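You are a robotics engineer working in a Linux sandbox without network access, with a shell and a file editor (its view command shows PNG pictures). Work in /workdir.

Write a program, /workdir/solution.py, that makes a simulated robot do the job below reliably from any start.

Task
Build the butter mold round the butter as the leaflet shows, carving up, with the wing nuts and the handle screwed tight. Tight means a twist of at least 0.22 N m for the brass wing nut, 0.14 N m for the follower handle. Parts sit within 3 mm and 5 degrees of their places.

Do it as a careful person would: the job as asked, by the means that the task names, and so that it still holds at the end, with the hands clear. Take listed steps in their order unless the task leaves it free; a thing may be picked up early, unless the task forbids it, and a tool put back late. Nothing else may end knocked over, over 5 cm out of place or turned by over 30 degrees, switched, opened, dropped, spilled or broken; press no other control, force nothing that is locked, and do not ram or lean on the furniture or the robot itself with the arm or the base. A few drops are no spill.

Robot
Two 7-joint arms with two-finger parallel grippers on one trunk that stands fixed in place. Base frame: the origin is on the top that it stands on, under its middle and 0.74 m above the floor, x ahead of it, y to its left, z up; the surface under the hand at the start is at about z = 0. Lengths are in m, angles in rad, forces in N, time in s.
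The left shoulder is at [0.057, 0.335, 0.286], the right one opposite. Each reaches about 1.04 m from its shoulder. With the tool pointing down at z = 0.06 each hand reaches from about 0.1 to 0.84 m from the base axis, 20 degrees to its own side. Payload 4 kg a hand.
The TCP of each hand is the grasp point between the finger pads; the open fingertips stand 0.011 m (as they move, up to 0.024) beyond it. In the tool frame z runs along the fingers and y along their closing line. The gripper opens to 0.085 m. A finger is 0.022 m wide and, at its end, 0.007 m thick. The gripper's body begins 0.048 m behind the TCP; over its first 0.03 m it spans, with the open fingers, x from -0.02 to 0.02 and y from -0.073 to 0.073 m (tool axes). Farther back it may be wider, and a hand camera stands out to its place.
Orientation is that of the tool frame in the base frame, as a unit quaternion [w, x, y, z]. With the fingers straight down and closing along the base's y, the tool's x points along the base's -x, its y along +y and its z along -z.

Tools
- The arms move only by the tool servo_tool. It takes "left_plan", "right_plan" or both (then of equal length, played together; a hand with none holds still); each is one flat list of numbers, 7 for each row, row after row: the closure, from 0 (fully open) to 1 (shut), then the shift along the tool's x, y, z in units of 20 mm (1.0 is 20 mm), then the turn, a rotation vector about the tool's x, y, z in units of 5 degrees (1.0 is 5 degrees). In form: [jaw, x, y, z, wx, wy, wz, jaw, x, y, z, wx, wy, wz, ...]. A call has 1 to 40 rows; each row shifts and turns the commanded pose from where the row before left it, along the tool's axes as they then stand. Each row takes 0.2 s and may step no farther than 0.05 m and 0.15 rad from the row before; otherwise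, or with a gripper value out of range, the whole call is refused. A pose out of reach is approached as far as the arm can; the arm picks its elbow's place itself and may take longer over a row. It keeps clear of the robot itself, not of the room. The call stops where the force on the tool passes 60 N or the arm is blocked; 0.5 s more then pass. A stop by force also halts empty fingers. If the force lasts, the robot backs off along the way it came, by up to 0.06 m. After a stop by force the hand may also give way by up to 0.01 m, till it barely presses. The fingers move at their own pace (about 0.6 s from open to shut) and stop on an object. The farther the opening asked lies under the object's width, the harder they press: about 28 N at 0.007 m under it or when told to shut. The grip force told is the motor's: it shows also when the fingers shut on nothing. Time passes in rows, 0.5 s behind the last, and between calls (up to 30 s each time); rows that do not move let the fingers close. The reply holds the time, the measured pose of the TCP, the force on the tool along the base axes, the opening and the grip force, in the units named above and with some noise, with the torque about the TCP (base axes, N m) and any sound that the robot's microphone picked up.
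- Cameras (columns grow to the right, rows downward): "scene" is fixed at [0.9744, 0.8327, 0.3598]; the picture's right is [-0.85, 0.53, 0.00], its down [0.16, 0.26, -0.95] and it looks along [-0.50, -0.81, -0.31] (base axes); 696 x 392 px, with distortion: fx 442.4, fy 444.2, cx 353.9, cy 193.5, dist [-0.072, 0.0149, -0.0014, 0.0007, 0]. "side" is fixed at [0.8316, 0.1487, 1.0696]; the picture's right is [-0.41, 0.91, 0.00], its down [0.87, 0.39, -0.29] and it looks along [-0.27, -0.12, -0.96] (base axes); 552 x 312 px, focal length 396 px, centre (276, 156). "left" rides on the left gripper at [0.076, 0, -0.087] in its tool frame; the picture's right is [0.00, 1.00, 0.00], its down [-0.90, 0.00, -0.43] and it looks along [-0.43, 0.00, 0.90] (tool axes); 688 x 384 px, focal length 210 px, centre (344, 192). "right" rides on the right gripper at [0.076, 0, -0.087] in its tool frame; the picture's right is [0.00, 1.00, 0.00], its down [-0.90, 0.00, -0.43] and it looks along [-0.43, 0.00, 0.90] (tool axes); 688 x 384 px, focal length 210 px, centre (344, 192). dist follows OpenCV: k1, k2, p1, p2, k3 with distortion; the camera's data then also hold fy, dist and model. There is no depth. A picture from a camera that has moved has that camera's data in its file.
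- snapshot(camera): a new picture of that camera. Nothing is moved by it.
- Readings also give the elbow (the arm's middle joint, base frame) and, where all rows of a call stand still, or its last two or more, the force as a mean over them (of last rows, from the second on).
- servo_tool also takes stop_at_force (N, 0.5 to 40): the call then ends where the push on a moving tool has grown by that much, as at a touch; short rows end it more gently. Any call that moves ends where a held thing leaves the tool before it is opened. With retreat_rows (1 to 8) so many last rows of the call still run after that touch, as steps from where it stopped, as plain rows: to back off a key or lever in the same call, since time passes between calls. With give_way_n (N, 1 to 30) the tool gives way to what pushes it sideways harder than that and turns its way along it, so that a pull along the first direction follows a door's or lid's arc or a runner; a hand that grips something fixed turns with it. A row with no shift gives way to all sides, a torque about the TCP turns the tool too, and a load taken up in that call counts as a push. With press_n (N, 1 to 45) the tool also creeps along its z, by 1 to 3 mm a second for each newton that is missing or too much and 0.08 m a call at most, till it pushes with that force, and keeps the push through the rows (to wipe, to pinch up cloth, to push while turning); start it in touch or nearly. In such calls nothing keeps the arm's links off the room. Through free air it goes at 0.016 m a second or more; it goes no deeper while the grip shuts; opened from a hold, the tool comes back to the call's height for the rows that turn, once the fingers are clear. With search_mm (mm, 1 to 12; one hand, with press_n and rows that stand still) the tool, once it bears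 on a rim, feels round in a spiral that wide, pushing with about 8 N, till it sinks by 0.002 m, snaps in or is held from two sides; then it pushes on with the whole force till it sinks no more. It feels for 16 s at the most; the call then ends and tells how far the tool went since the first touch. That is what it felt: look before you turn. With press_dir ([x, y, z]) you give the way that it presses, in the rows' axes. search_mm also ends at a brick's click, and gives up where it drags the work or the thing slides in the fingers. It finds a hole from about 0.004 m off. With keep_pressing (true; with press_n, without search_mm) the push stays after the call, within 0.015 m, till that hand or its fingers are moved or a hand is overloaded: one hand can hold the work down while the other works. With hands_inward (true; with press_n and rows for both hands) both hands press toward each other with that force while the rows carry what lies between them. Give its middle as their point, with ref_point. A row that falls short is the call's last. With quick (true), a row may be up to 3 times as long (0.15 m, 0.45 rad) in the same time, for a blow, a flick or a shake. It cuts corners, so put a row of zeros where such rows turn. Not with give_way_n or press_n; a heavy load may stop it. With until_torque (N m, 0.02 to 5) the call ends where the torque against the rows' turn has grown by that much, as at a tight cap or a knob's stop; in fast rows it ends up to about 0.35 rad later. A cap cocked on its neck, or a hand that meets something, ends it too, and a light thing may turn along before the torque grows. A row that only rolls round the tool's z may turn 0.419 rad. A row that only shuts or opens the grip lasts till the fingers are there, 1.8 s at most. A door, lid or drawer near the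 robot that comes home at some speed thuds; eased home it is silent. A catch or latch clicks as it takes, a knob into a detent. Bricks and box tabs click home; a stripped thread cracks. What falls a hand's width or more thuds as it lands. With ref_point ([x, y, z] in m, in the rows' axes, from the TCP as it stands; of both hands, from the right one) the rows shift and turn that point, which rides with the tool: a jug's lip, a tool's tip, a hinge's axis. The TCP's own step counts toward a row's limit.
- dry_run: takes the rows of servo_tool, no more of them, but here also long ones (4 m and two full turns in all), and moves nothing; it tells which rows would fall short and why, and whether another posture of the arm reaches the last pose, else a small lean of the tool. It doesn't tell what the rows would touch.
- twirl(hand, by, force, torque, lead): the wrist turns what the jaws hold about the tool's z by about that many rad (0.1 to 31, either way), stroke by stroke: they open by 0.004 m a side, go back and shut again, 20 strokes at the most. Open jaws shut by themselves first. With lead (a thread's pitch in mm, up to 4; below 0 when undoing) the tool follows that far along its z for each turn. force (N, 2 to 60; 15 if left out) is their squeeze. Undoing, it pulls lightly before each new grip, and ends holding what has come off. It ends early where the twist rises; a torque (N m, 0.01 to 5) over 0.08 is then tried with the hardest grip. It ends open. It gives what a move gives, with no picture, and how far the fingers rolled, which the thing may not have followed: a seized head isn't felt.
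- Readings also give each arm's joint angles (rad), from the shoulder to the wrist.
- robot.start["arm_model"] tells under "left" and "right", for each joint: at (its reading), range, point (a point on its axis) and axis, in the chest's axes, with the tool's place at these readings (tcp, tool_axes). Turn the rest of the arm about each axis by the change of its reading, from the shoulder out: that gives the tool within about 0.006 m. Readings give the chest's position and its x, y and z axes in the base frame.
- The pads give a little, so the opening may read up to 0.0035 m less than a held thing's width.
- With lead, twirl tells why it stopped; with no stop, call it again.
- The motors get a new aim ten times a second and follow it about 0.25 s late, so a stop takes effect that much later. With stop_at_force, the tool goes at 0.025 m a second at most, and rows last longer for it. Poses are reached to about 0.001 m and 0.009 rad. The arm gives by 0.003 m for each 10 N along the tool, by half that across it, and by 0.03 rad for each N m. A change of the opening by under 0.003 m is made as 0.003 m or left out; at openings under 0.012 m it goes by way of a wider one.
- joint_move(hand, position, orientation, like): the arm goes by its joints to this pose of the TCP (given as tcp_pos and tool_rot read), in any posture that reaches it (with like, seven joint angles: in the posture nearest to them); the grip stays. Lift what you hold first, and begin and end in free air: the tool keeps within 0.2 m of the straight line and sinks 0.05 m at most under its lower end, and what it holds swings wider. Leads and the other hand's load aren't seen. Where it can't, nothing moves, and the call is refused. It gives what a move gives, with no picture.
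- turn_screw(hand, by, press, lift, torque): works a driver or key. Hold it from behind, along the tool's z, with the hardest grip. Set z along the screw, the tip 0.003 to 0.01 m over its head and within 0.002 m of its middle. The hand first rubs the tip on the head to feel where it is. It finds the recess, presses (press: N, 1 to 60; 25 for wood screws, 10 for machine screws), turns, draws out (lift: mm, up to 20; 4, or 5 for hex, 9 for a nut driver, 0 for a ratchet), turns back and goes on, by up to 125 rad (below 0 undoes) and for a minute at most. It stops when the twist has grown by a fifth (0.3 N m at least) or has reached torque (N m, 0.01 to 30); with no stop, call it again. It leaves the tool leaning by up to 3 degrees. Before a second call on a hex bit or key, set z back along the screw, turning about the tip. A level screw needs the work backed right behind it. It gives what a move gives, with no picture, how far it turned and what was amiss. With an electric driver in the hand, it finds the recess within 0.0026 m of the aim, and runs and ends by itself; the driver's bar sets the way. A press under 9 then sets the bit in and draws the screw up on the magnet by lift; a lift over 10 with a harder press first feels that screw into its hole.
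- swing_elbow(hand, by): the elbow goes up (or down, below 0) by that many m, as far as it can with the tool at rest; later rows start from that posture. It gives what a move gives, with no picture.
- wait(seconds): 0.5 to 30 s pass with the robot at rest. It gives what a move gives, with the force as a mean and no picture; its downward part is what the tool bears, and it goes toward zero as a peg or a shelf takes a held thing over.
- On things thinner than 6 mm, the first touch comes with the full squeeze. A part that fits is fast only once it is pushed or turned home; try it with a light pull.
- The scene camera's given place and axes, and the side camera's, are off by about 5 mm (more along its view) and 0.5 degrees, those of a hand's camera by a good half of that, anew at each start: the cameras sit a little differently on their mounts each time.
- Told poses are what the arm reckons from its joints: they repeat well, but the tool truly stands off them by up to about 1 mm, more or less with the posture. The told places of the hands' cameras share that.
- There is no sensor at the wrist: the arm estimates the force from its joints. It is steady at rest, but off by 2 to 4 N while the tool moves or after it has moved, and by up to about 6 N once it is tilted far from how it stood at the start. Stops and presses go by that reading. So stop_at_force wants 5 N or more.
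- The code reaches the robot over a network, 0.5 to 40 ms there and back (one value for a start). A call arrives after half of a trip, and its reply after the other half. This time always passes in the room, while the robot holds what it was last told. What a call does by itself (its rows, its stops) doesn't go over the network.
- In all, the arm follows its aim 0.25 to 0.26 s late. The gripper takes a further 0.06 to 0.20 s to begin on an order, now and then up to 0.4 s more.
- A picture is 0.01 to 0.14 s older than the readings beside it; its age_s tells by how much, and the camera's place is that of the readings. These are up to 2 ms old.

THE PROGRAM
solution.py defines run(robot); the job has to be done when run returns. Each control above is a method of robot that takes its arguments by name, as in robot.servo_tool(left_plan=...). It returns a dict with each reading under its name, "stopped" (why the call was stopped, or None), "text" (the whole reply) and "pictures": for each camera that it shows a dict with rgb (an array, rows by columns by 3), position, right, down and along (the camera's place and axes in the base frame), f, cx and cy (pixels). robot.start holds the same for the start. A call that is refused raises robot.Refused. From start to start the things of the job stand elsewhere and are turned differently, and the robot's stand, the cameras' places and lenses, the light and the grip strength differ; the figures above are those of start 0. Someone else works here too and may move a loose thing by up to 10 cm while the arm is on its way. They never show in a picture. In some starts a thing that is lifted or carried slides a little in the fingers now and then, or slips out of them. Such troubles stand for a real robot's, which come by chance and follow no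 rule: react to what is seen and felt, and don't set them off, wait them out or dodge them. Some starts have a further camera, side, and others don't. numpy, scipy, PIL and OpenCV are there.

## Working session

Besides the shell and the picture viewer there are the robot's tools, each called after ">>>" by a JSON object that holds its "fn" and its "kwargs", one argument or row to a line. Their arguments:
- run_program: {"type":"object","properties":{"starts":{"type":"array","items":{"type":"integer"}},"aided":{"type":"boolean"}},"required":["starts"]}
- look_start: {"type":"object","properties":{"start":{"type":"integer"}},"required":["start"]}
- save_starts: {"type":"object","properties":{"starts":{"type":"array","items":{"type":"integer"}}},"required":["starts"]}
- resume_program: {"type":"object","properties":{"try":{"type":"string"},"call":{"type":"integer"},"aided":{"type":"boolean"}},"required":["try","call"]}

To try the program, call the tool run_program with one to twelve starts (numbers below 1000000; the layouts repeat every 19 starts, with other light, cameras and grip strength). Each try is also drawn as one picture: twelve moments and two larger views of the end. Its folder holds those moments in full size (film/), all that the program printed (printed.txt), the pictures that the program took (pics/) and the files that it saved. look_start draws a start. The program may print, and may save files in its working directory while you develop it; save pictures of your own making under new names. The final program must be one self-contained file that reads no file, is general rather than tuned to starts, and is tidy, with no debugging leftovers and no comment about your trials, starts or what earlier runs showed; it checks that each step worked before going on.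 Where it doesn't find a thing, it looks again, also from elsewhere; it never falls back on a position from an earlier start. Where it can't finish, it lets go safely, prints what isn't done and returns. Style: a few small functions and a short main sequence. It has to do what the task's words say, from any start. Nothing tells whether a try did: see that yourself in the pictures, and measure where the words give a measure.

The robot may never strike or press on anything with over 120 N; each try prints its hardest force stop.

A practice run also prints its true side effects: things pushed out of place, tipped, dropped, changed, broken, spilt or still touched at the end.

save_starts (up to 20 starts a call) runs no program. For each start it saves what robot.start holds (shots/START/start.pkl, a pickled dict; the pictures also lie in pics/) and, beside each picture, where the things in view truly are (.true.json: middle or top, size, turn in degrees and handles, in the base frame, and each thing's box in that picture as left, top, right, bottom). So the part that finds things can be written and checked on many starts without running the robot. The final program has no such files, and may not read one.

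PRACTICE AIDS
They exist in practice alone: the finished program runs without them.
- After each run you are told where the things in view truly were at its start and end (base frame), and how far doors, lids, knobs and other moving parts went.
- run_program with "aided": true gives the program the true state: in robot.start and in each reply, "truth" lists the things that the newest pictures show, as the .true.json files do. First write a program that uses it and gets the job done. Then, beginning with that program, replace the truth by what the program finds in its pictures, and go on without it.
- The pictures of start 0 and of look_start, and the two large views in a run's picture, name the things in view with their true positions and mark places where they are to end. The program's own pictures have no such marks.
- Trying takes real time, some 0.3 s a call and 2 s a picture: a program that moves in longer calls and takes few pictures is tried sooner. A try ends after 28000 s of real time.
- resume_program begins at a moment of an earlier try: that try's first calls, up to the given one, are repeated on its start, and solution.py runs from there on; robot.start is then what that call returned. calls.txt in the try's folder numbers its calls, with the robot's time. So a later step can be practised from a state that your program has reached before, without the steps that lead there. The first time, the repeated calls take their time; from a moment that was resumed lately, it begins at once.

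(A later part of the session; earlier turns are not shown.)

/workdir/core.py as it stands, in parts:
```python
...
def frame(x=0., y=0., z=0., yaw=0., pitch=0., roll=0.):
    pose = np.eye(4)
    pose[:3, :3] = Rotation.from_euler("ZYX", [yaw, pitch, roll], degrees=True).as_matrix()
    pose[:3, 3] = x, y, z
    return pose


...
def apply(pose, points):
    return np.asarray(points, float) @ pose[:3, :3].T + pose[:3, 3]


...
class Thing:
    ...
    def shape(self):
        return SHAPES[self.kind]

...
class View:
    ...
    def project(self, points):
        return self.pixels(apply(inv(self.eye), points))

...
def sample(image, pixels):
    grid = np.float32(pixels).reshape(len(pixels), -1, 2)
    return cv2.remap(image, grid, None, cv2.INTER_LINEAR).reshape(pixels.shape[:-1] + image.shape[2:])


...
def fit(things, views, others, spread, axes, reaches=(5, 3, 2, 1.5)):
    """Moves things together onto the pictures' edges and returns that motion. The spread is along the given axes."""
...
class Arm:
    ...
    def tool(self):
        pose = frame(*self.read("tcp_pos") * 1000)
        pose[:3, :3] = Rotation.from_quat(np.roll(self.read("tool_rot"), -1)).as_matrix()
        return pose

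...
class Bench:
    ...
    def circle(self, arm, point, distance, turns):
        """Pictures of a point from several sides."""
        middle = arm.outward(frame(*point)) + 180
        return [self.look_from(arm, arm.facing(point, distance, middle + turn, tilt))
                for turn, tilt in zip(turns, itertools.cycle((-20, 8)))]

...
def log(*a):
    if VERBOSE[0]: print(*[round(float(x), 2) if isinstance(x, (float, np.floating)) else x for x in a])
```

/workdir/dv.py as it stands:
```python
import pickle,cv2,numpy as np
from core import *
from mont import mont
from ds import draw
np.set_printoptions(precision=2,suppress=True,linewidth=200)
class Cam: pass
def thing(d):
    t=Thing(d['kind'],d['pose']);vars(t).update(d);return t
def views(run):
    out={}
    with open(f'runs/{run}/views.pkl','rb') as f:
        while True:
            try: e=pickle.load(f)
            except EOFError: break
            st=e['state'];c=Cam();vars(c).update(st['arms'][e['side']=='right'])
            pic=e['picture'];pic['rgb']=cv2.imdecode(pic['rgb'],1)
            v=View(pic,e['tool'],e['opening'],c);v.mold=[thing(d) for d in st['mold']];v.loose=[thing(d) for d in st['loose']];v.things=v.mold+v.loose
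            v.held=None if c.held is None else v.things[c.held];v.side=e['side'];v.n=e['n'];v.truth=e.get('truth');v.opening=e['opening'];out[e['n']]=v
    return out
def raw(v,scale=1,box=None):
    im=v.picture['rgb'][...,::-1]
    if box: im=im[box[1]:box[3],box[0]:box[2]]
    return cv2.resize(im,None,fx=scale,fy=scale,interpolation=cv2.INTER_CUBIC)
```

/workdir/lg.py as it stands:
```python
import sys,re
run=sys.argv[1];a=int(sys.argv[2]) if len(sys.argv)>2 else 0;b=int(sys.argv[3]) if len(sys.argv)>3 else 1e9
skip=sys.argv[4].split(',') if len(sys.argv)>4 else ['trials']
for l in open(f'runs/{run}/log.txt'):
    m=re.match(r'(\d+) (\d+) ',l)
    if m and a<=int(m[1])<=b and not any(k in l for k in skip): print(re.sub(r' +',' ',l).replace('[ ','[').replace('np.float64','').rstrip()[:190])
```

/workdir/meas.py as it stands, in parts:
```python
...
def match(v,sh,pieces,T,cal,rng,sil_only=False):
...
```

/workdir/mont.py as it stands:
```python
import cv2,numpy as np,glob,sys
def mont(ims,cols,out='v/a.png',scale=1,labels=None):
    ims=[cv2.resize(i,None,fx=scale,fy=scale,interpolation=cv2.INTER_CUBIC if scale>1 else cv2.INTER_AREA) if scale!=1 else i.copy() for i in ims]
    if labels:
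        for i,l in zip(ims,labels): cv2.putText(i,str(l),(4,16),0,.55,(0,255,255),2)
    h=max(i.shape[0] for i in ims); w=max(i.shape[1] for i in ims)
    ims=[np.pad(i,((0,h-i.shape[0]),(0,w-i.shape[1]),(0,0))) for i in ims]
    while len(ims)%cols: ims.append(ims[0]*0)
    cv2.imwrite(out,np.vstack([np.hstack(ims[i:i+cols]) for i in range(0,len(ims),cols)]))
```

```bash
cd /workdir
python lg.py 026_start122 78 170 "trials,best,mold,found" | head -40; grep -h "width" runs/02[56]*/log.txt | awk '$4>45 && $4<53' | tr '\n' ';'
```

```text
78 166 sits plate [0.2 -0.57 -0.03 -0. 0.02 0.05] 0.96
78 166 carving 0.6
78 166 STEP 2
88 189 pick butter [643.83 -305.49 2.38 -0.14 0.03 86.69] [0.9 -0.4 -1.7 -0.14 0.1 0.4 ] 0.96
90 193 pick gap -0.46 [0.6 -0.27 0.46 -0.08 -0.27 0.25]
91 195 width 49.2 1.4
91 195 SETBACK the fingers did not close on the butter
102 212 pick butter [642.91 -308.13 -1.36 0.34 0.45 86.61] [-0.76 -0.32 -5.42 0.49 0.09 0.98] 0.53
104 215 pick gap -0.62 [-0.22 -0.04 0.62 -0.19 -0.25 -0.15]
105 216 width 49.6 1.6
109 221 held [0.28 0.01 0.07 0. 0.02 -0. ] 0.03 49.2
112 228 held [7.24 -0.5 -6.7 0. 0.37 0.1 ] 0.57 49.2
116 233 lowered -1.81 0.19 [0.4 -0.6 -1.1]
116 233 SETBACK the butter slipped out
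128 255 pick butter [507.88 4.98 49.77 7.59 1.26 26.52] [-1.5 -4.07 -0.13 -8.88 0.06 -0.21] 0.52
130 259 pick gap -0.41 [-0.22 1.29 0.24 -0.18 -0.06 -0.09]
131 261 width 48.8 0.0
131 261 SETBACK the fingers did not close on the butter
142 279 pick butter [507.73 2.15 51.36 2.67 9.35 25.57] [-0.45 -1.25 0.06 -2.43 1.28 -0.52] 0.39
144 284 pick gap 0.07 [-0.07 -0.27 -0.04 -0.12 -0.05 0.03]
145 286 width 48.8 0.1
145 286 SETBACK the fingers did not close on the butter
156 304 pick butter [511.08 -1.38 51.31 1.21 3.4 26.33] [0.92 -3.33 0.15 -2.47 -4.38 0.33] 0.51
158 307 pick gap -0.06 [-0.39 0.02 0.08 0.01 -0.3 -0.04]
159 309 width 48.8 0.0
159 309 SETBACK the fingers did not close on the butter
161 312 Traceback (most recent call last):
91 194 width 49.9 3.0;91 193 width 50.8 5.5;91 191 width 50.8 4.9;91 196 width 50.7 4.2;128 256 width 50.8 4.7;89 192 width 51.2 3.9;91 192 width 50.8 4.9;91 191 width 50.8 4.9;89 188 width 51.2 4.0;89 190 width 50.7 5.0;93 212 width 50.8 5.2;91 195 width 49.2 1.4;105 216 width 49.6 1.6;131 261 width 48.8 0.0;145 286 width 48.8 0.1;159 309 width 48.8 0.0;
```

```bash
cd /workdir && python lg.py 026_start106 275 320 "trials,best" | head -24; sed -n 286,300p runs/026_start106/calls.log | cut -c1-190; echo; grep -n SETBACK runs/026_start110/log.txt | head -1
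```

```text
276 500 lowered -0.41 1.59 [-2.2 0.4 3.9]
284 512 found yoke 0.96 [595.19 293. 19.89] 169.15 0.52
287 517 pick yoke [595.35 293.35 3.92 0.19 -0.79 169.14] [-0.12 -0.23 0.03 -0. -0.07 -0.01] 0.97
289 520 pick gap -0.02 [-0.28 0.71 0.01 -0.07 0.02 -0.08]
290 522 width 18.0 18.4
292 527 SETBACK the left arm fell short
296 534 lowered -0.12 1.88 [0.6 -0.3 0.8]
304 547 found yoke 0.97 [595.6 293.19 19.77] 169.03 0.51
307 552 pick yoke [595.49 293.55 3.81 0.21 -0.79 169.06] [0.15 -0.19 0.04 -0.01 -0.1 0.03] 0.98
309 555 pick gap 0.18 [-0.23 0.19 -0.19 -0.08 -0.08 0.31]
310 557 width 18.0 16.1
312 561 SETBACK the left arm fell short
317 570 lowered -0.0 2.28 [-1. 0.1 4.1]
286 wait {'seconds': 0.5} 
287 snapshot {'camera': 'left'} 
288 servo_tool {'left_plan': 1} p [595.7 292.5  91.4] F [-0.2, 0.5, 0.6] T [-0.13, 0.22, 0.02] w 30.0 0.0 q7 0.241 
289 servo_tool {'left_plan': 2, 'stop_at_force': 6} p [595.  292.3  47. ] F [0.3, 0.4, 1.4] T [-0.18, 0.1, -0.03] w 30.0 0.1 q7 0.25 
290 servo_tool {'left_plan': 3} p [595.  292.3  47. ] F [0.3, 0.4, 1.7] T [-0.18, 0.03, 0.01] w 18.0 18.4 q7 0.25 
291 servo_tool {'left_plan': 2} p [595.2 292.4  87.3] F [-1.1, -0.4, -1.0] T [0.06, -0.08, 0.06] w 18.0 17.6 q7 0.237 
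292 servo_tool {'left_plan': 15} p [ 615.1 -107.6  182.2] F [0.3, 0.0, -0.5] T [-0.03, 0.11, 0.08] w 18.0 17.8 q7 -1.749 
293 servo_tool {'left_plan': 15} p [593.1 292.7  76.9] F [0.3, -0.3, 0.3] T [-0.01, 0.09, 0.05] w 18.0 17.6 q7 0.22 
294 servo_tool {'left_plan': 2, 'stop_at_force': 6} p [592.3 292.5  64.8] F [-0.1, 0.6, 0.7] T [-0.06, 0.14, -0.02] w 18.0 18.0 q7 0.222 
295 servo_tool {'left_plan': 2, 'stop_at_force': 6} p [595.5 293.1  64.5] F [0.8, 0.3, -0.7] T [-0.14, 0.02, 0.12] w 18.0 18.0 q7 0.229 
296 servo_tool {'left_plan': 1, 'stop_at_force': 6} p [595.5 292.9  46.9] F [0.6, -0.3, 0.8] T [0.0, 0.24, -0.06] w 18.0 17.3 q7 0.232 STOP stopped in row 1 (left hand): the force on the too
297 servo_tool {'left_plan': 3} p [595.5 292.9  46.8] F [0.4, -0.3, 0.6] T [0.01, 0.27, -0.06] w 30.0 0.0 q7 0.232 
298 servo_tool {'left_plan': 2} p [595.9 292.7 107.8] F [-0.6, 0.1, 0.1] T [-0.15, -0.07, 0.22] w 30.0 0.1 q7 0.216 
299 servo_tool {'left_plan': 12} p [583.8 312.7 107.8] F [-0.3, -0.4, 0.1] T [-0.08, 0.1, -0.13] w 85.2 0.1 q7 1.346 
300 wait {'seconds': 0.5} 

295:451 819 SETBACK the wing nut came off its stud
```

```bash
cd /workdir && python - <<'E'
from dv import *
import glob
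for r in ['026_start122','025_start103','025_start100','026_start104']:
    V=views(r);print(r,{(t['name'][:6],tuple(t['size'])) for v in V.values() for t in v.truth or [] if 'butter b' in t['name']}, V[min(V)].opening)
E
for r in 026_start122 025_start103 025_start100; do echo $r; grep -E "^(8[89]|9[0-4]) " runs/$r/calls.log | cut -c1-170; done; grep -E "^(10[3-9]|11[0-8]) " runs/026_start122/calls.log | cut -c1-170; grep -h "width 1[0-9]\.\|width 5[56]" runs/026_start122/log.txt runs/025_start100/log.txt runs/025_start103/log.txt
```

```text
026_start122 {('butter', (0.11, 0.052, 0.052))} 85.1
025_start103 {('butter', (0.11, 0.052, 0.052))} 85.3
025_start100 {('butter', (0.11, 0.052, 0.052))} 85.3
026_start104 {('butter', (0.11, 0.052, 0.052))} 85.1
026_start122
88 snapshot {'camera': 'right'} 
89 servo_tool {'right_plan': 1} p [ 643.8 -305.8   99.5] F [0.7, 0.0, -0.6] T [-0.15, 0.11, 0.1] w 64.4 0.1 q7 -1.773 
90 servo_tool {'right_plan': 2, 'stop_at_force': 6} p [ 644.  -306.    52.4] F [-0.8, 0.8, -0.1] T [-0.2, -0.07, 0.12] w 64.4 0.1 q7 -1.775 
91 servo_tool {'right_plan': 3} p [ 643.7 -305.5   52.1] F [0.3, 0.4, -0.6] T [-0.13, 0.01, 0.1] w 49.2 1.4 q7 -1.78 STOP stopped in row 3 (right hand): the held thing le
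92 servo_tool {'right_plan': 3} p [ 643.7 -305.5   52. ] F [-0.1, 0.3, 0.6] T [-0.13, 0.04, 0.1] w 64.4 0.1 q7 -1.78 
93 servo_tool {'right_plan': 2} p [ 642.7 -305.1  112.7] F [0.5, 1.0, -2.1] T [-0.29, 0.13, -0.04] w 64.4 0.1 q7 -1.766 
94 servo_tool {'right_plan': 11} p [ 629.  -287.8  115.3] F [-0.7, -0.3, -0.8] T [-0.11, -0.15, 0.17] w 85.1 0.1 q7 -1.531 
025_start103
88 snapshot {'camera': 'right'} 
89 servo_tool {'right_plan': 1} p [ 644.2 -305.2   99.8] F [3.4, 0.7, -1.2] T [0.0, 0.6, -0.04] w 64.5 0.0 q7 -1.653 
90 servo_tool {'right_plan': 2, 'stop_at_force': 6} p [ 644.  -305.4   51.4] F [1.5, 0.5, -0.1] T [0.0, 0.26, 0.1] w 64.5 0.0 q7 -1.649 
91 servo_tool {'right_plan': 3} p [ 644.  -305.4   51.8] F [1.3, 0.6, 0.3] T [0.05, 0.24, 0.13] w 50.7 4.2 q7 -1.649 
92 servo_tool {'right_plan': 2} p [ 643.2 -305.6   91.5] F [1.7, 0.1, -3.6] T [0.08, 0.3, 0.0] w 50.7 4.4 q7 -1.665 
93 servo_tool {'right_plan': 20} p [510.2  -0.2 189.3] F [2.2, 0.0, -2.8] T [-0.01, 0.28, 0.09] w 50.7 4.3 q7 -0.408 
94 wait {'seconds': 0.5} 
025_start100
88 snapshot {'camera': 'right'} 
89 servo_tool {'right_plan': 1} p [ 625.4 -349.2  100.2] F [-0.7, 0.0, 0.1] T [0.14, -0.06, 0.15] w 64.5 0.0 q7 -1.662 
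90 servo_tool {'right_plan': 2, 'stop_at_force': 6} p [ 625.3 -349.1   52.2] F [-1.0, -0.5, 2.1] T [0.19, -0.25, -0.02] w 64.5 0.0 q7 -1.681 
91 servo_tool {'right_plan': 3} p [ 625.4 -349.2   52.3] F [-0.3, -0.6, 1.8] T [0.16, -0.24, 0.0] w 49.9 3.0 q7 -1.681 STOP stopped in row 3 (right hand): the held thing 
92 servo_tool {'right_plan': 2} p [ 624.9 -348.8   91.4] F [-0.6, -0.1, -2.6] T [0.28, -0.07, -0.14] w 49.9 3.1 q7 -1.667 
93 servo_tool {'right_plan': 27} p [467.1 -60.5 188.7] F [-0.5, -1.5, -2.4] T [0.31, -0.08, 0.03] w 49.9 3.2 q7 0.267 
94 wait {'seconds': 0.5} 
103 servo_tool {'right_plan': 1} p [ 644.4 -307.9   99.9] F [0.9, 2.3, -0.1] T [-0.45, 0.36, 0.09] w 64.4 0.0 q7 1.002 
104 servo_tool {'right_plan': 2, 'stop_at_force': 6} p [ 643.3 -308.3   48.5] F [1.6, 1.2, 0.8] T [-0.13, 0.19, 0.23] w 64.4 0.1 q7 0.974 
105 servo_tool {'right_plan': 3} p [ 643.4 -308.2   49.7] F [1.0, 1.2, 0.0] T [-0.12, 0.13, 0.15] w 49.6 1.6 q7 0.974 
106 servo_tool {'right_plan': 1} p [ 643.  -308.    87.9] F [0.9, -0.3, -4.3] T [0.05, 0.1, 0.18] w 49.6 0.6 q7 1.0 
107 servo_tool {'right_plan': 13} p [509.5   0.3 189.4] F [0.5, -0.4, -0.4] T [0.02, 0.16, -0.03] w 49.2 0.1 q7 -0.482 
108 wait {'seconds': 0.5} 
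109 snapshot {'camera': 'right'} 
110 servo_tool {'right_plan': 3, 'stop_at_force': 6} p [509.4  -0.4 110.9] F [-0.6, -1.0, -0.3] T [0.04, -0.04, 0.05] w 49.2 0.1 q7 -0.522 
111 wait {'seconds': 0.5} 
112 snapshot {'camera': 'right'} 
113 servo_tool {'right_plan': 2, 'stop_at_force': 6} p [503.   -4.1  95.5] F [0.7, 0.5, -0.5] T [-0.24, 0.11, 0.07] w 49.2 0.0 q7 -0.524 
114 servo_tool {'right_plan': 2, 'stop_at_force': 6} p [503.5  -3.8  95. ] F [1.5, 0.0, -0.1] T [-0.26, 0.17, 0.04] w 49.2 0.1 q7 -0.522 
115 servo_tool {'right_plan': 2, 'stop_at_force': 6} p [503.5  -5.1  95.1] F [-0.1, 1.8, -0.4] T [-0.35, 0.06, 0.01] w 49.2 0.1 q7 -0.529 
116 servo_tool {'right_plan': 1, 'stop_at_force': 6} p [503.6  -5.   90.8] F [0.4, -0.6, -1.1] T [-0.04, 0.2, 0.07] w 49.2 0.1 q7 -0.531 
117 servo_tool {'right_plan': 3} p [503.7  -5.   90.9] F [0.9, 1.4, -0.5] T [-0.32, 0.21, 0.08] w 64.4 0.1 q7 -0.539 
118 servo_tool {'right_plan': 2} p [504.1  -5.3 151.6] F [0.2, 0.0, -1.5] T [-0.15, 0.01, 0.2] w 64.4 0.1 q7 -0.497 
63 144 width 56.0 41.8
63 142 width 56.1 40.3
118 240 width 12.1 31.2
151 297 width 12.1 34.2
250 464 width 18.0 28.6
274 505 width 18.0 27.7
63 146 width 55.9 28.7
118 239 width 12.0 23.6
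151 294 width 12.0 22.9
248 453 width 17.9 20.4
272 492 width 17.9 19.9
```

```bash
cd /workdir && python - <<'E'
from dv import *
V=views('026_start122');print([n for n in V if 80<n<125])
for n in V:
    if 80<n<125: print(n,[(t['centre'],t['yaw'],t['tilt'],t['size']) for t in V[n].truth or [] if 'butter b' in t['name']])
cv2.imwrite('v/a.png',np.vstack([np.hstack([raw(V[n],1.6,(150,60,540,330)) for n in r]) for r in ((88,102),(96,99))]))
E
grep -A22 "^== 91 " runs/026_start122/texts.log | cut -c1-200 | grep -v "^left"
```

```text
[82, 85, 88, 96, 99, 102, 109, 112, 121, 124]
82 [([0.643, -0.306, 0.03], 87.0, 0, [0.11, 0.052, 0.052])]
85 [([0.643, -0.306, 0.03], 87.0, 0, [0.11, 0.052, 0.052])]
88 [([0.643, -0.306, 0.03], 87.0, 0, [0.11, 0.052, 0.052])]
96 [([0.644, -0.306, 0.03], 86.0, 0, [0.11, 0.052, 0.052])]
99 [([0.644, -0.306, 0.03], 86.0, 0, [0.11, 0.052, 0.052])]
102 [([0.644, -0.306, 0.03], 86.0, 0, [0.11, 0.052, 0.052])]
109 [([0.641, -0.306, 0.03], 88.0, 0, [0.11, 0.052, 0.052])]
112 [([0.641, -0.306, 0.03], 88.0, 0, [0.11, 0.052, 0.052])]
121 [([0.641, -0.306, 0.03], 88.0, 0, [0.11, 0.052, 0.052])]
124 [([0.641, -0.306, 0.03], 88.0, 0, [0.11, 0.052, 0.052])]
== 91 servo_tool 
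 t: 195.4
right_tcp_pos: [0.6437, -0.3055, 0.0521]
right_tool_rot: [-0.001, -0.685, 0.729, -0.003]
right_force: [0.3, 0.4, -0.6]
right_mean force: [-0.83, 0.53, 0.76]
right_torque: [-0.13, 0.01, 0.1]
right_grip_width: 0.0492
right_finger_force: 1.4
right_joint angles: [-0.035, 0.909, -0.15, 1.299, 0.154, 0.941, -1.78]
right_elbow: [0.3909, -0.347, 0.5449]
right joints allow a turn about the tool's z of: [1.92, -5.411]
chest position: [-0.0001, -0.0001, 0.2858]
chest axes: [[1.0, 0.0, 0.0], [0.0, 1.0, 0.0], [0.0, 0.0, 1.0]]
```

View /workdir/v/a.png

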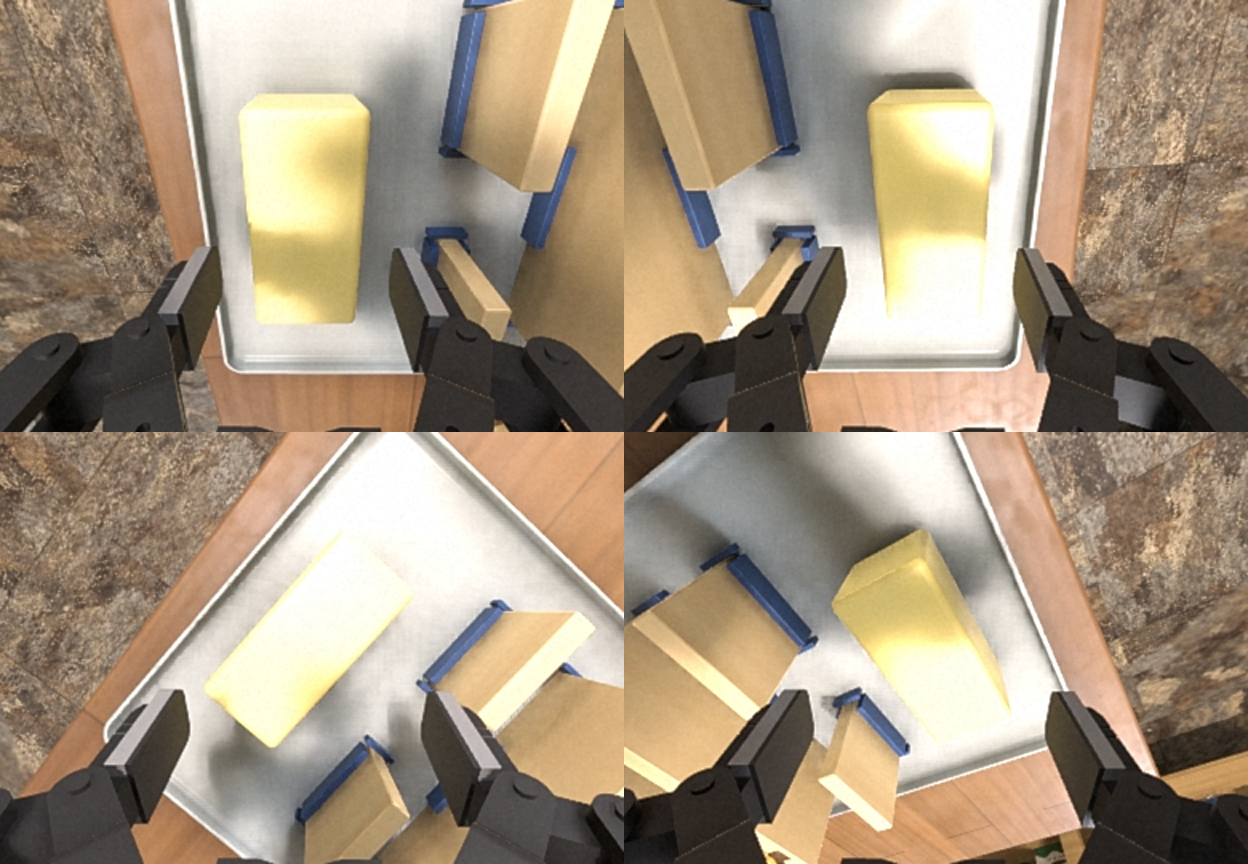

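```bash
cd /workdir && python - <<'E'
from dv import *
ims=[]
for run,ns in (('026_start122',(88,102,99)),('025_start100',(88,105)),('025_start103',(88,105))):
  V=views(run)
  for n in ns:
    n=min(V,key=lambda k:abs(k-n));v=V[n];t=[t for t in v.truth if 'butter b' in t['name']][0]
    th=Thing('butter',frame(*(np.array(t['centre'])*1000-(0,0,26)),t['yaw']))
    fit([th],[v],[],np.array([3,3,1,.1,.1,3]),frame(*th.middle))
    g=np.stack([*np.meshgrid(np.arange(-65,65,.2),np.arange(-35,35,.2)),np.full((350,650),50.)],-1)
    im=sample(v.picture['rgb'].astype(np.float32),v.project(apply(th.pose,g)))[...,::-1]
    ims.append(cv2.putText(np.ascontiguousarray(np.uint8(im)),f'{run[4:]} {n}',(5,20),0,.7,(0,0,255),2))
ims.append(ims[0]*0)
cv2.imwrite('v/a.png',np.vstack([np.hstack(ims[i:i+2]) for i in (0,2,4,6)]))
E
```

```text
(no output)
```

View /workdir/v/a.png

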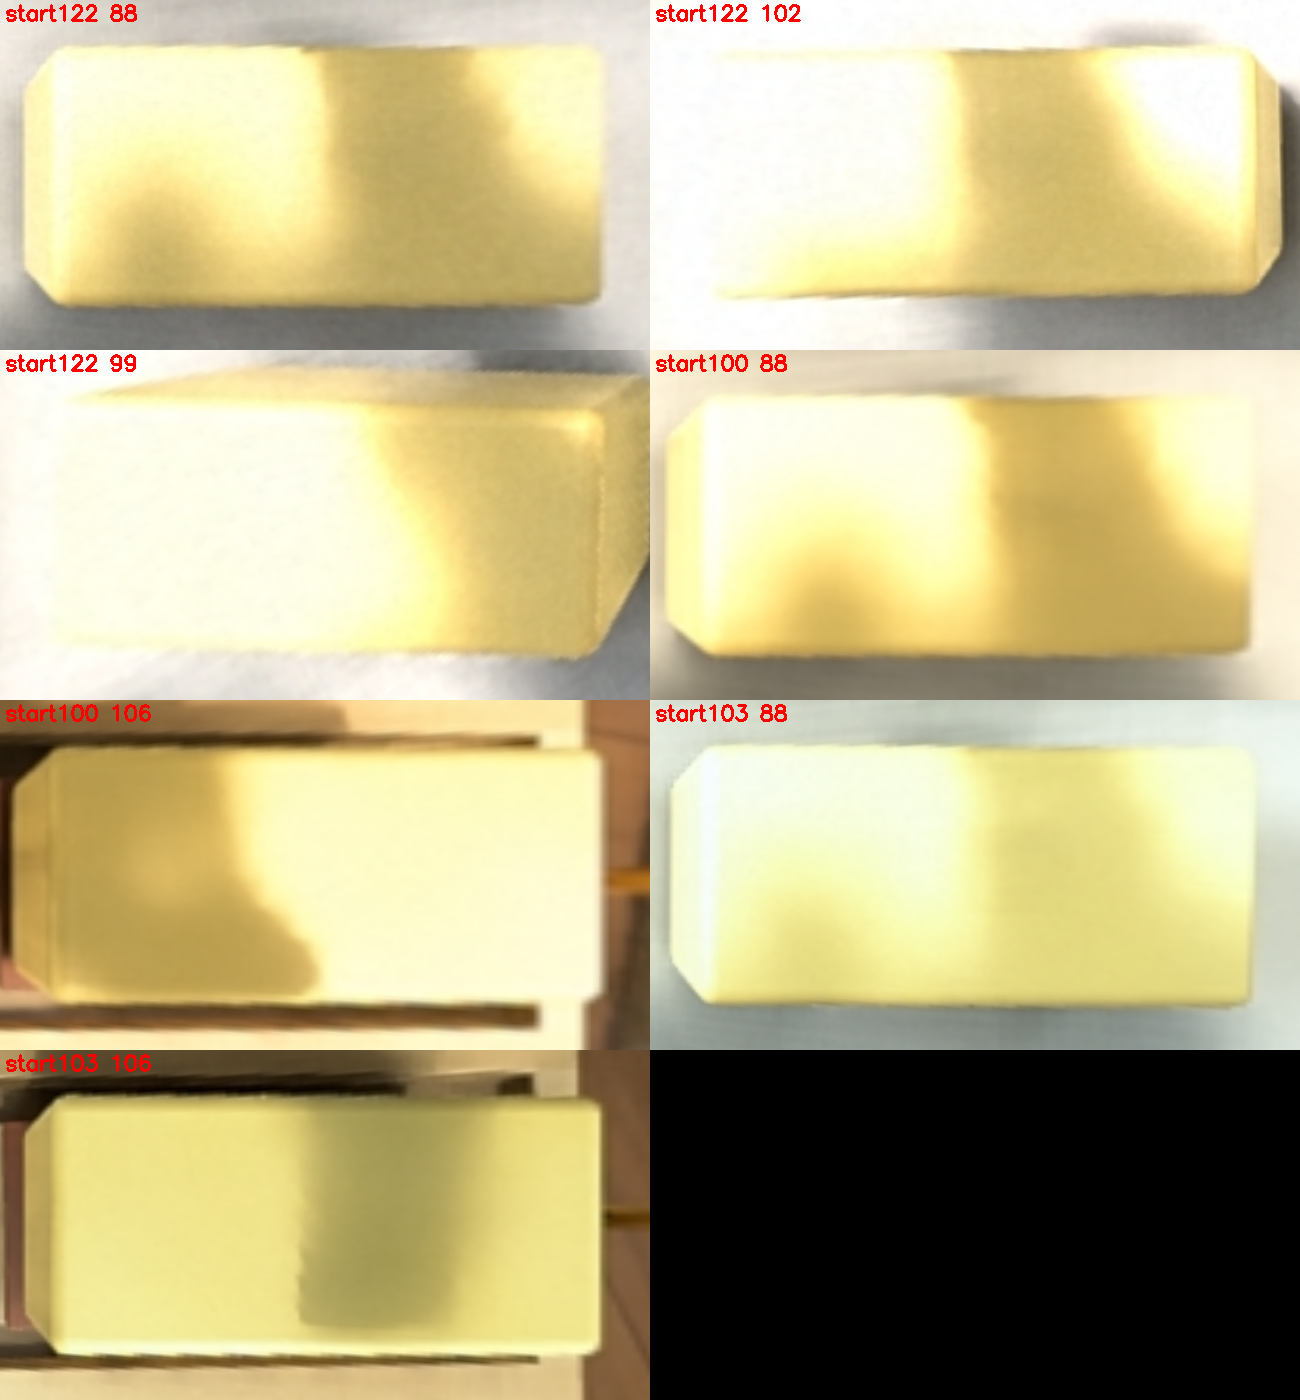

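```bash
cd /workdir && python lg.py 026_start109 165 300 "trials,best,mold,tray" | grep -v "found [yfhwpb]" | cut -c1-150 | head -48
```

```text
168 318 sits side board [0.43 0.23 -0.01 -0.01 0.01 0.14] 0.89
168 318 STEP 5
175 334 found end board 0.56 [296.39 116.54 42.89] 94.29 0.01
178 337 pick end board [298.02 115.4 10.4 -2.08 -2.27 94.33] [-1.27 -1.54 2.51 -2.75 -0.01 0.05] 0.64
180 340 pick gap 0.04 [0.66 0.35 -0.01 0.33 0.14 0.23]
181 341 width 57.3 0.1
181 341 SETBACK the fingers did not close on the end board
189 354 found end board 0.5 [296.92 116.04 44.87] 94.4 2.72
192 362 pick end board [299.16 116.11 12.11 -2.1 -2.18 91.5 ] [-0.11 -0.57 -0.02 0. 0.13 -2.88] 0.21
192 362 SETBACK the end board is not where it was
200 374 found end board 0.52 [272.66 101.88 39.27] 94.69 0.05
203 382 pick end board [272.37 101.52 4.28 0.04 0.04 91.85] [-0.33 0.28 0.01 0.01 -0.01 -2.84] 0.22
203 382 SETBACK the end board is not where it was
211 394 found end board 0.42 [252.16 104.48 38.68] 97.01 0.02
214 402 pick end board [252.82 101.76 3.69 0.02 0.02 96.85] [-2.78 -0.34 0.01 0. 0. -0.17] 0.11
214 402 SETBACK the end board is not where it was
222 414 found end board 0.59 [250.19 103.27 37.94] 98.52 0.07
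247 443 found end board 0.61 [522.84 -186.29 38.55] 93.08 0.02
253 483 found end board 0.71 [523.05 -186.83 39.18] 92.47 0.03
256 488 pick end board [523.36 -186.09 3.73 0.06 0.04 92.83] [0.71 -0.36 -0.11 0.03 0.01 0.36] 0.91
258 491 pick gap -0.57 [0.06 -0.39 0.57 -0.34 0.16 0.19]
259 493 width 64.4 17.7
263 500 held [-0.16 -0.09 0.47 0.01 -0.39 0. ] 0.8 64.4
266 505 held [-0.05 -0.06 0.21 0.01 0.07 -0.01] 0.85 64.4
270 513 lowered 12.52 -0.97 [-1.2 0.4 -1.3]
275 521 pressed 0.27 0
280 525 sits end board [-0.56 0.21 -0.01 -0.02 -0.01 0.24] 0.98
280 525 STEP 6
```

```bash
cd /workdir && grep -n "SETBACK\|STEP" runs/026_start109/log.txt | cut -c1-90 | tail -11; python lg.py 026_start110 395 455 "trials,best,tray" | cut -c1-150 | tail -42
```

```text
203:339 637 STEP 7
219:362 676 STEP 8
235:386 717 STEP 9
242:400 744 SETBACK the left arm stopped in row 4 (left hand): the held thing left the too
247:411 763 SETBACK the wing nut is not where it was
373:657 1217 STEP 10
382:675 1256 SETBACK the left arm stopped in row 19 (left hand): the held thing left the t
478:856 1584 STEP 11
498:883 1631 STEP 12
569:986 1798 STEP 13
592:998 1817 STEP 14
395 702 at 2207.23 0.53 0.35 4.5 [-1. 0.5 6.1] [-0.04 0.08 1.97 0.12 0.15 -0.77]
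396 704 at 2208.84 0.51 0.36 4.5 [0.1 0.7 6.6] [-0.12 0.03 2.26 0.09 0.26 -0.68]
400 708 mold [1.28 -0.33 -0.34 0. -0. 0.02] 0.87
400 708 sits wing nut [-0.43 -0.32 -0. -0. -0. 0.3 ] 0.83
400 708 STEP 10
406 723 found wing nut 0.73 [580.2 353.37 11.04] 67.97 91.68
409 729 pick wing nut [571.3 356.83 11.9 89.23 42.06 66.68] [-0.07 -0.06 0.45 -0.41 0.49 1.36] 0.85
411 733 pick gap -1.32 [0.45 -0.83 1.26 0.26 0.14 -0.02]
413 735 width 34.7 30.3
417 740 set down at 0.0 [580. 240. 6.46 19.54 -5.24 -29.69] [585.81 250.06 22.54 60. 60. -0. ] (array([436.45, 516. , 308.25]), (41.835377195665274), 
420 751 down gap 2.24 [-0.49 1.59 -1.07 0.72 0.24 1.69 2.04] [0.43 0.54 0.28]
429 767 found wing nut 0.83 [581.62 241.3 14.36] 168.05 0.0
432 771 pick wing nut [581.54 241.55 3.82 -0. -0. 167.56] [0.13 -0.23 -0. -0. 0. -0.49] 0.77
434 775 pick gap -0.41 [-0.02 0.06 0.41 0.47 0.06 -0.04]
435 777 width 3.9 34.9
439 782 held [-0.01 -0. -0. -0. 0. -0. ] 0.03 3.9
439 782 mold [-0.3 0.37 0.29 -0. 0. 0.01] 0.77
443 789 lowered 8.2 5.0 [-1.3 0.1 0.8]
444 807 searched [-3.42 -1.02 -7.51 -0.85 0.21 0.49]
445 807 lowered 7.2 4.0 [3.7 4.4 13.5]
447 810 at 90 -0.04 0.0 3.9 [4.7 3.8 17.3] [-0.36 0.29 -3.26 0.18 0.1 -1.17]
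448 812 at 180 0.24 0.25 3.9 [5. 0.6 17.2] [0.39 0.32 -3.21 -0.16 0.03 -1.24]
449 815 at 270 -0.03 0.0 3.9 [6.5 1.3 19.9] [0.6 -0.52 -2.96 -0.05 -0.01 -1.17]
451 819 SETBACK the wing nut came off its stud
```

```bash
cd /workdir && grep -E "^(44[0-9]|45[0-3]) " runs/026_start110/calls.log | cut -c1-250; python - <<'E'
from dv import *
V=views('026_start110')
for n in (432,439): print(n,[(t['centre'],t['yaw'],t['tilt']) for t in V[n].truth or [] if 'nut' in t['name']],V[n].tool[:3,3],V[n].held and V[n].held.middle, apply(V[n].mold[0].pose,(-83,0,0)))
ims=[]
for run,pre in (('026_start110',439),('026_start110',None),('025_start102',549),('026_start104',None)):
    V=views(run);n=pre or [n for n in V if V[n].held is not None and V[n].held.kind=='wing nut' and V[n].opening<10][0];v=V[n]
    box=(264,190,424,384);im=raw(v,4,box).copy()
    for p in v.project(apply(v.held.pose,v.held.shape.points)): cv2.circle(im,tuple(((p+.5-box[:2])*4).astype(int).tolist()),1,(0,255,0),-1)
    ims.append(cv2.resize(np.hstack([raw(v,4,box),im]),None,fx=.55,fy=.55,interpolation=cv2.INTER_AREA))
cv2.imwrite('v/a.png',np.vstack([np.hstack(ims[:2]),np.hstack(ims[2:])]))
E
```

```text
440 servo_tool {'left_plan': 2, 'stop_at_force': 6} p [422.2 -37.6 162.1] F [0.7, 0.6, 0.6] T [-0.1, -0.01, 0.24] w 3.9 35.3 q7 -1.941 
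441 servo_tool {'left_plan': 2, 'stop_at_force': 6} p [422.9 -38.4 161.6] F [0.3, 0.8, 1.2] T [-0.19, -0.11, 0.13] w 3.9 35.7 q7 -1.941 
442 servo_tool {'left_plan': 2, 'stop_at_force': 6} p [423.2 -37.8 162.5] F [-1.1, 1.0, 0.6] T [-0.21, -0.16, 0.23] w 3.9 35.8 q7 -1.948 
443 servo_tool {'left_plan': 1, 'stop_at_force': 6} p [424.  -38.7 159.3] F [-1.3, 0.1, 0.8] T [-0.23, -0.21, 0.07] w 3.9 35.5 q7 -1.948 STOP stopped in row 1 (left hand): the force on the tool changed by as much as was asked; the commanded pose now 
444 servo_tool {'left_plan': 2, 'press_n': 8, 'search_mm': 3} p [420.6 -40.7 158.4] F [6.6, 1.7, 6.6] T [0.08, -0.08, -0.07] w 3.9 35.4 q7 -1.936 
445 servo_tool {'left_plan': 1, 'stop_at_force': 9} p [420.6 -40.8 158.3] F [3.7, 4.4, 13.5] T [-0.03, -0.1, -0.1] w 3.9 35.3 q7 -1.946 
446 servo_tool {'left_plan': 3} p [420.6 -40.9 158.3] F [3.7, 4.2, 13.5] T [-0.01, -0.09, -0.09] w 3.9 35.7 q7 -1.946 
447 servo_tool {'left_plan': 5} p [420.1 -40.8 157.3] F [4.7, 3.8, 17.3] T [-0.08, -0.19, -0.04] w 3.9 35.1 q7 -1.047 
448 servo_tool {'left_plan': 5} p [420.1 -40.9 157. ] F [5.0, 0.6, 17.2] T [-0.12, -0.09, 0.24] w 3.9 35.6 q7 0.375 
449 servo_tool {'left_plan': 5} p [419.8 -40.9 156.5] F [6.5, 1.3, 19.9] T [0.07, 0.05, -0.03] w 3.9 35.2 q7 1.878 
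450 servo_tool {'left_plan': 10} p [415.1 -41.2 148.4] F [0.4, -0.3, 0.5] T [-0.22, 0.18, 0.17] w 50.1 0.0 q7 -0.075 
451 servo_tool {'left_plan': 3} p [415.9 -39.5 148.1] F [0.6, 1.9, 0.9] T [-0.12, -0.13, 0.25] w 15.7 38.6 q7 -0.075 
452 servo_tool {'left_plan': 3} p [415.5 -40.4 148. ] F [0.9, 1.6, 1.1] T [-0.04, -0.21, 0.06] w 16.8 0.9 q7 -0.077 
453 servo_tool {'left_plan': 2} p [416.1 -41.8 207.5] F [0.4, 1.5, 0.9] T [-0.25, 0.0, 0.17] w 16.5 0.0 q7 -0.117 
432 [([0.513, 0.101, 0.126], -145.0, 0), ([0.582, 0.241, 0.014], -13.0, 0)] [581.8 241.2  83.8] None [423.4  -38.06  -0.28]
439 [([0.513, 0.101, 0.126], -145.0, 0), ([0.424, -0.038, 0.158], 64.0, 0)] [423.5 -38.4 183. ] [423.52 -38.47 158.12] [423.4  -38.06  -0.28]
```

View /workdir/v/a.png

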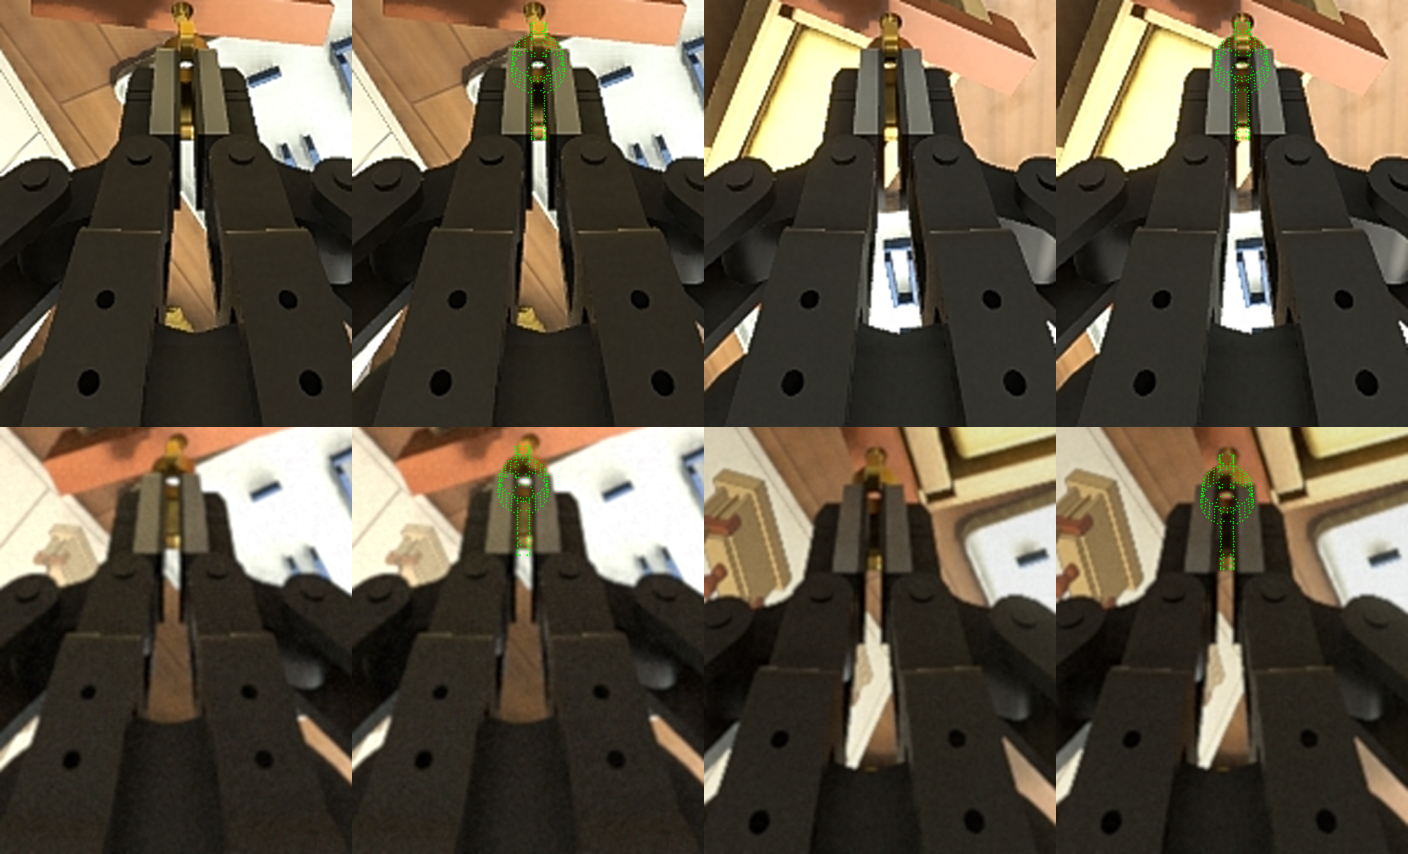

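```bash
cd /workdir && python - <<'E'
import glob,re,collections
K=['','plate','butter','side','side','end','end','yoke','yoke','nut','nut','foll','handle']
out=collections.defaultdict(list)
for f in sorted(glob.glob('runs/02[2356]*/log.txt')):
    st=0
    for l in open(f):
        if m:=re.match(r'\d+ \d+ STEP (\d+)',l): st=int(m[1])
        if m:=re.match(r'\d+ \d+ lowered (\S+) \S+ \[(.*)\]',l): out[K[st]].append('%.1f/%.0f'%(float(m[1]),float(m[2].split()[2])))
        if m:=re.match(r'\d+ \d+ searched \[(.*)\]',l): out[K[st]].append('S%s(%s)'%(f[14:-8],','.join(m[1].split()[:2])))
for k,v in out.items(): print(k,*v)
E
grep -h "STOP" runs/026_start110/calls.log | sed 's/.*STOP//; s/row [0-9]*//' | sort | uniq -c | cut -c1-260; grep -A1 "^== 444 " runs/026_start110/texts.log | cut -c1-500;  grep -A25 "^== 444 " runs/026_start110/texts.log | grep -v "^left\|^right\|^chest" | head -5 | cut -c1-400
```

```text
plate -0.1/1 -0.2/2 0.1/3 0.0/2 -0.3/5 -0.1/4 -1.1/4 -0.5/1 -0.6/2 -0.7/5 -0.5/3 -0.3/1 5.7/-0 S111(2.35,0.67) -4.2/7 0.1/2
butter -3.4/-3 -3.2/2 -5.8/-1 -2.7/1 0.5/-2 -2.1/-4 -3.8/-2 -1.6/-2 -2.7/2 -3.9/-0 -2.9/-1 -3.2/-1 -3.2/-1 -1.8/-1
side 8.5/-1 8.3/-2 11.4/0 S2(1.98,0.34) -3.5/11 2.9/2 -7.4/4 -2.0/3 10.1/-1 S2(1.07,0.01) -11.0/7 3.3/3 S2(-3.45,1.99) -3.5/2 7.7/1 8.6/0 11.3/0 10.5/3 7.8/2 8.7/-1 9.1/-1 7.9/-2 11.2/-0 8.2/-2 8.5/-1 9.1/-1 8.8/-1 8.2/1 9.0/0 7.4/1 7.7/-1 10.1/-2 5.9/-2 7.1/2 8.2/1 8.8/-0 7.9/1
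end 12.7/0 14.4/-0 66.2/0 14.4/2 12.4/1 11.8/0 13.0/1 14.3/-0 14.8/0 13.6/0 10.6/-1 13.0/-1 13.2/0 13.2/-1 12.9/-2 12.9/1 13.3/2 11.1/2 13.8/1 12.5/-1 5.9/0 13.5/4 11.1/3 12.2/1 13.9/0
yoke -0.8/1 -0.5/2 -0.1/3 0.2/5 0.1/3 -0.3/4 -0.1/4 0.2/2 0.4/-0 -0.1/3 1.1/1 0.3/2 0.1/4 -0.4/4 -0.1/1 -0.0/4 -0.4/2 0.2/5 -0.1/4 23.4/2 S107(-1.9,0.96) -0.6/3 0.1/1 -0.1/4 -0.6/5 1.4/0 0.6/4 0.0/2 0.1/4 3.0/0
nut 6.1/1 5.7/4 4.8/1 5.6/2 5.2/0 5.7/6 9.5/0 S102(-1.21,-2.43) 8.0/-1 5.4/2 4.7/3 5.4/1 6.7/4 5.3/3 5.4/5 5.5/2 5.4/1 5.8/1 8.2/1 S110(-3.42,-1.02) 7.2/14 5.1/5 5.0/4
foll -1.3/2 -1.4/-1 -1.0/0 -0.9/3 -1.1/3 -1.3/4 -0.8/3 2.8/1
handle 6.8/5 6.7/2 6.2/1 6.5/2 5.7/2 7.6/1 7.8/2 6.4/2
      6  stopped in  (left hand): the force on the tool changed by as much as was asked; the commanded pose now lies on the row's line, as far along as the tool got
      6  stopped in  (right hand): the force on the tool changed by as much as was asked; the commanded pose now lies on the row's line, as far along as the tool got
== 444 servo_tool 
 t: 807.0
== 444 servo_tool 
 t: 807.0
the left tool went since the first touch: [-0.0033, -0.002, -0.0009]
== 445 servo_tool 
 t: 807.7
```

```bash
cd /workdir && python lg.py 026_start109 0 52 trials | grep "end board"; python lg.py 026_start109 386 520 "trials,best, at ,tray,found [yfhpb],mold" | cut -c1-150 | head -24;  python lg.py 026_start109 657 760 "trials,best, at ,tray,found [yfhpb],mold" | cut -c1-150| head -22; grep -B1 "held thing left" runs/026_start109/calls.log | cut -c1-130
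```

```text
51 88 found end board 0.4 [295.9 123.4 41.18] 90.98 0.09
51 88 found end board 0.28 [641.19 612.76 38.98] 72.24 0.01
51 88 found end board 0.25 [280.6 145.3 36.27] 90.68 0.04
386 717 sits yoke [0.49 0.15 -0. -0. 0. 0.27] 0.85
386 717 STEP 9
392 730 found wing nut 0.82 [629.51 244.52 12.92] 89.48 0.01
395 737 pick wing nut [629.86 245.11 3.81 0.01 0.01 89.83] [0.59 -0.34 -0.01 0. 0. 0.35] 0.86
397 741 pick gap -0.3 [-0.19 0.47 0.3 0.09 -0.08 -0.17]
398 742 width 4.1 19.6
400 744 SETBACK the left arm stopped in row 4 (left hand): the held thing left the tool; the commanded pose is now the measured one
408 756 found wing nut 0.54 [597.54 235.71 14.58] 90.32 0.0
411 763 pick wing nut [598.26 235.92 3.82 0. 0. 90.23] [0.21 -0.73 -0. 0. -0. -0.09] 0.25
411 763 SETBACK the wing nut is not where it was
419 774 found wing nut 0.42 [592.96 232.61 9.22] -72.0 90.15
444 803 found follower 0.81 [529.62 274.77 24.25] 90.06 0.05
444 803 found follower 0.32 [630.4 -160.04 12.36] 92.89 0.01
444 803 found follower 0.28 [637.58 -305.77 13.2 ] 92.75 0.01
444 803 found handle 0.94 [518.11 408.12 19.08] -155.38 82.2
444 803 found wing nut 0.78 [575.48 380.14 10.81] -125.03 91.45
444 803 found wing nut 0.74 [594.15 235.15 7.78] -63.05 91.57
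451 846 found wing nut 0.41 [593.07 233.15 9.45] -70.63 91.97
454 855 pick wing nut [601.69 236.3 12.27 78.84 -57.91 -51.43] [-0.11 0.25 0.81 1.37 0.4 1.75] 0.5
456 858 pick gap -1.69 [-0.03 0.07 1.72 -0.22 -0.06 0.08]
458 861 width 36.0 22.4
465 878 down gap 3.08 [-0.42 1.47 -0.43 0.69 -0.44 1.6 2.2 ] [0.44 0.51 0.33]
474 893 found wing nut 0.25 [643.6 250.34 13.77] 15.23 88.12
499 921 found follower 0.75 [529.64 274.95 24.58] 90.14 0.0
657 1217 sits wing nut [0.18 0.47 0. -0. 0. 0.03] 0.66
657 1217 STEP 10
663 1231 found wing nut 0.58 [576.96 381.28 8.84] -123.21 89.57
666 1237 pick wing nut [585.59 375.63 11.95 53.81 -93.28 -95.2 ] [-0.01 0.22 -0.31 1.26 -0.45 -0.64] 0.51
668 1241 pick gap -1.37 [0.63 0.2 1.28 -0.07 -0.05 -0.22]
670 1243 width 34.9 18.5
675 1256 SETBACK the left arm stopped in row 19 (left hand): the held thing left the tool; the commanded pose is now the measured one
683 1266 found wing nut 0.43 [626.33 243.86 8.97] -49.46 86.37
708 1296 found follower 0.94 [531.63 275.25 24.49] 90.35 0.02
708 1296 found follower 0.29 [594.32 -130.16 12.32] 2.91 0.02
708 1296 found follower 0.24 [637.08 -315.66 19.47] 92.42 0.01
708 1296 found handle 0.92 [519.36 408.32 19.2 ] -155.25 82.82
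708 1296 found wing nut 0.66 [627.26 243.38 9.51] -54.98 109.04
715 1339 found wing nut 0.76 [627.18 242.71 9.68] -56.04 119.14
718 1347 pick wing nut [634.36 248.13 16.17 112.01 -57.64 -34.49] [-0.63 0.29 -0.45 3.25 0.01 -0.67] 0.78
720 1351 pick gap -5.59 [0.91 0.19 5.52 0. -0.17 -0.11]
722 1353 width 35.6 22.8
729 1370 down gap 3.62 [-0.41 1.44 -0.45 0.76 -0.44 1.54 2.19] [0.44 0.5 0.34]
738 1385 found wing nut 0.48 [637.25 223.21 7.17] -3.81 90.73
741 1392 pick wing nut [637.41 234.96 11.07 111.87 -2.39 -0.33] [-0.48 3.77 -1.78 21.22 1.72 -1.49] 0.82
743 1396 pick gap -0.6 [0.44 0.32 0.53 0.13 -0.14 0.22]
745 1398 width 35.6 21.8
399 servo_tool {'left_plan': 2} p [629.3 245.4  79.4] F [1.4, 1.7, -1.4] T [-0.38, 0.19, -0.09] w 4.1 19.9 q7 1.426 
400 servo_tool {'left_plan': 28} p [627.3 242.8 174.7] F [1.6, 1.6, 1.6] T [-0.32, 0.47, -0.09] w 0.0 18.2 q7 1.381 STOP stopped i
--
674 snapshot {'camera': 'left'} 
675 servo_tool {'left_plan': 19} p [643.5 251.1 114.3] F [1.2, 2.1, -0.1] T [-0.5, 0.19, -0.19] w 29.3 0.0 q7 1.518 STOP stopped i
```

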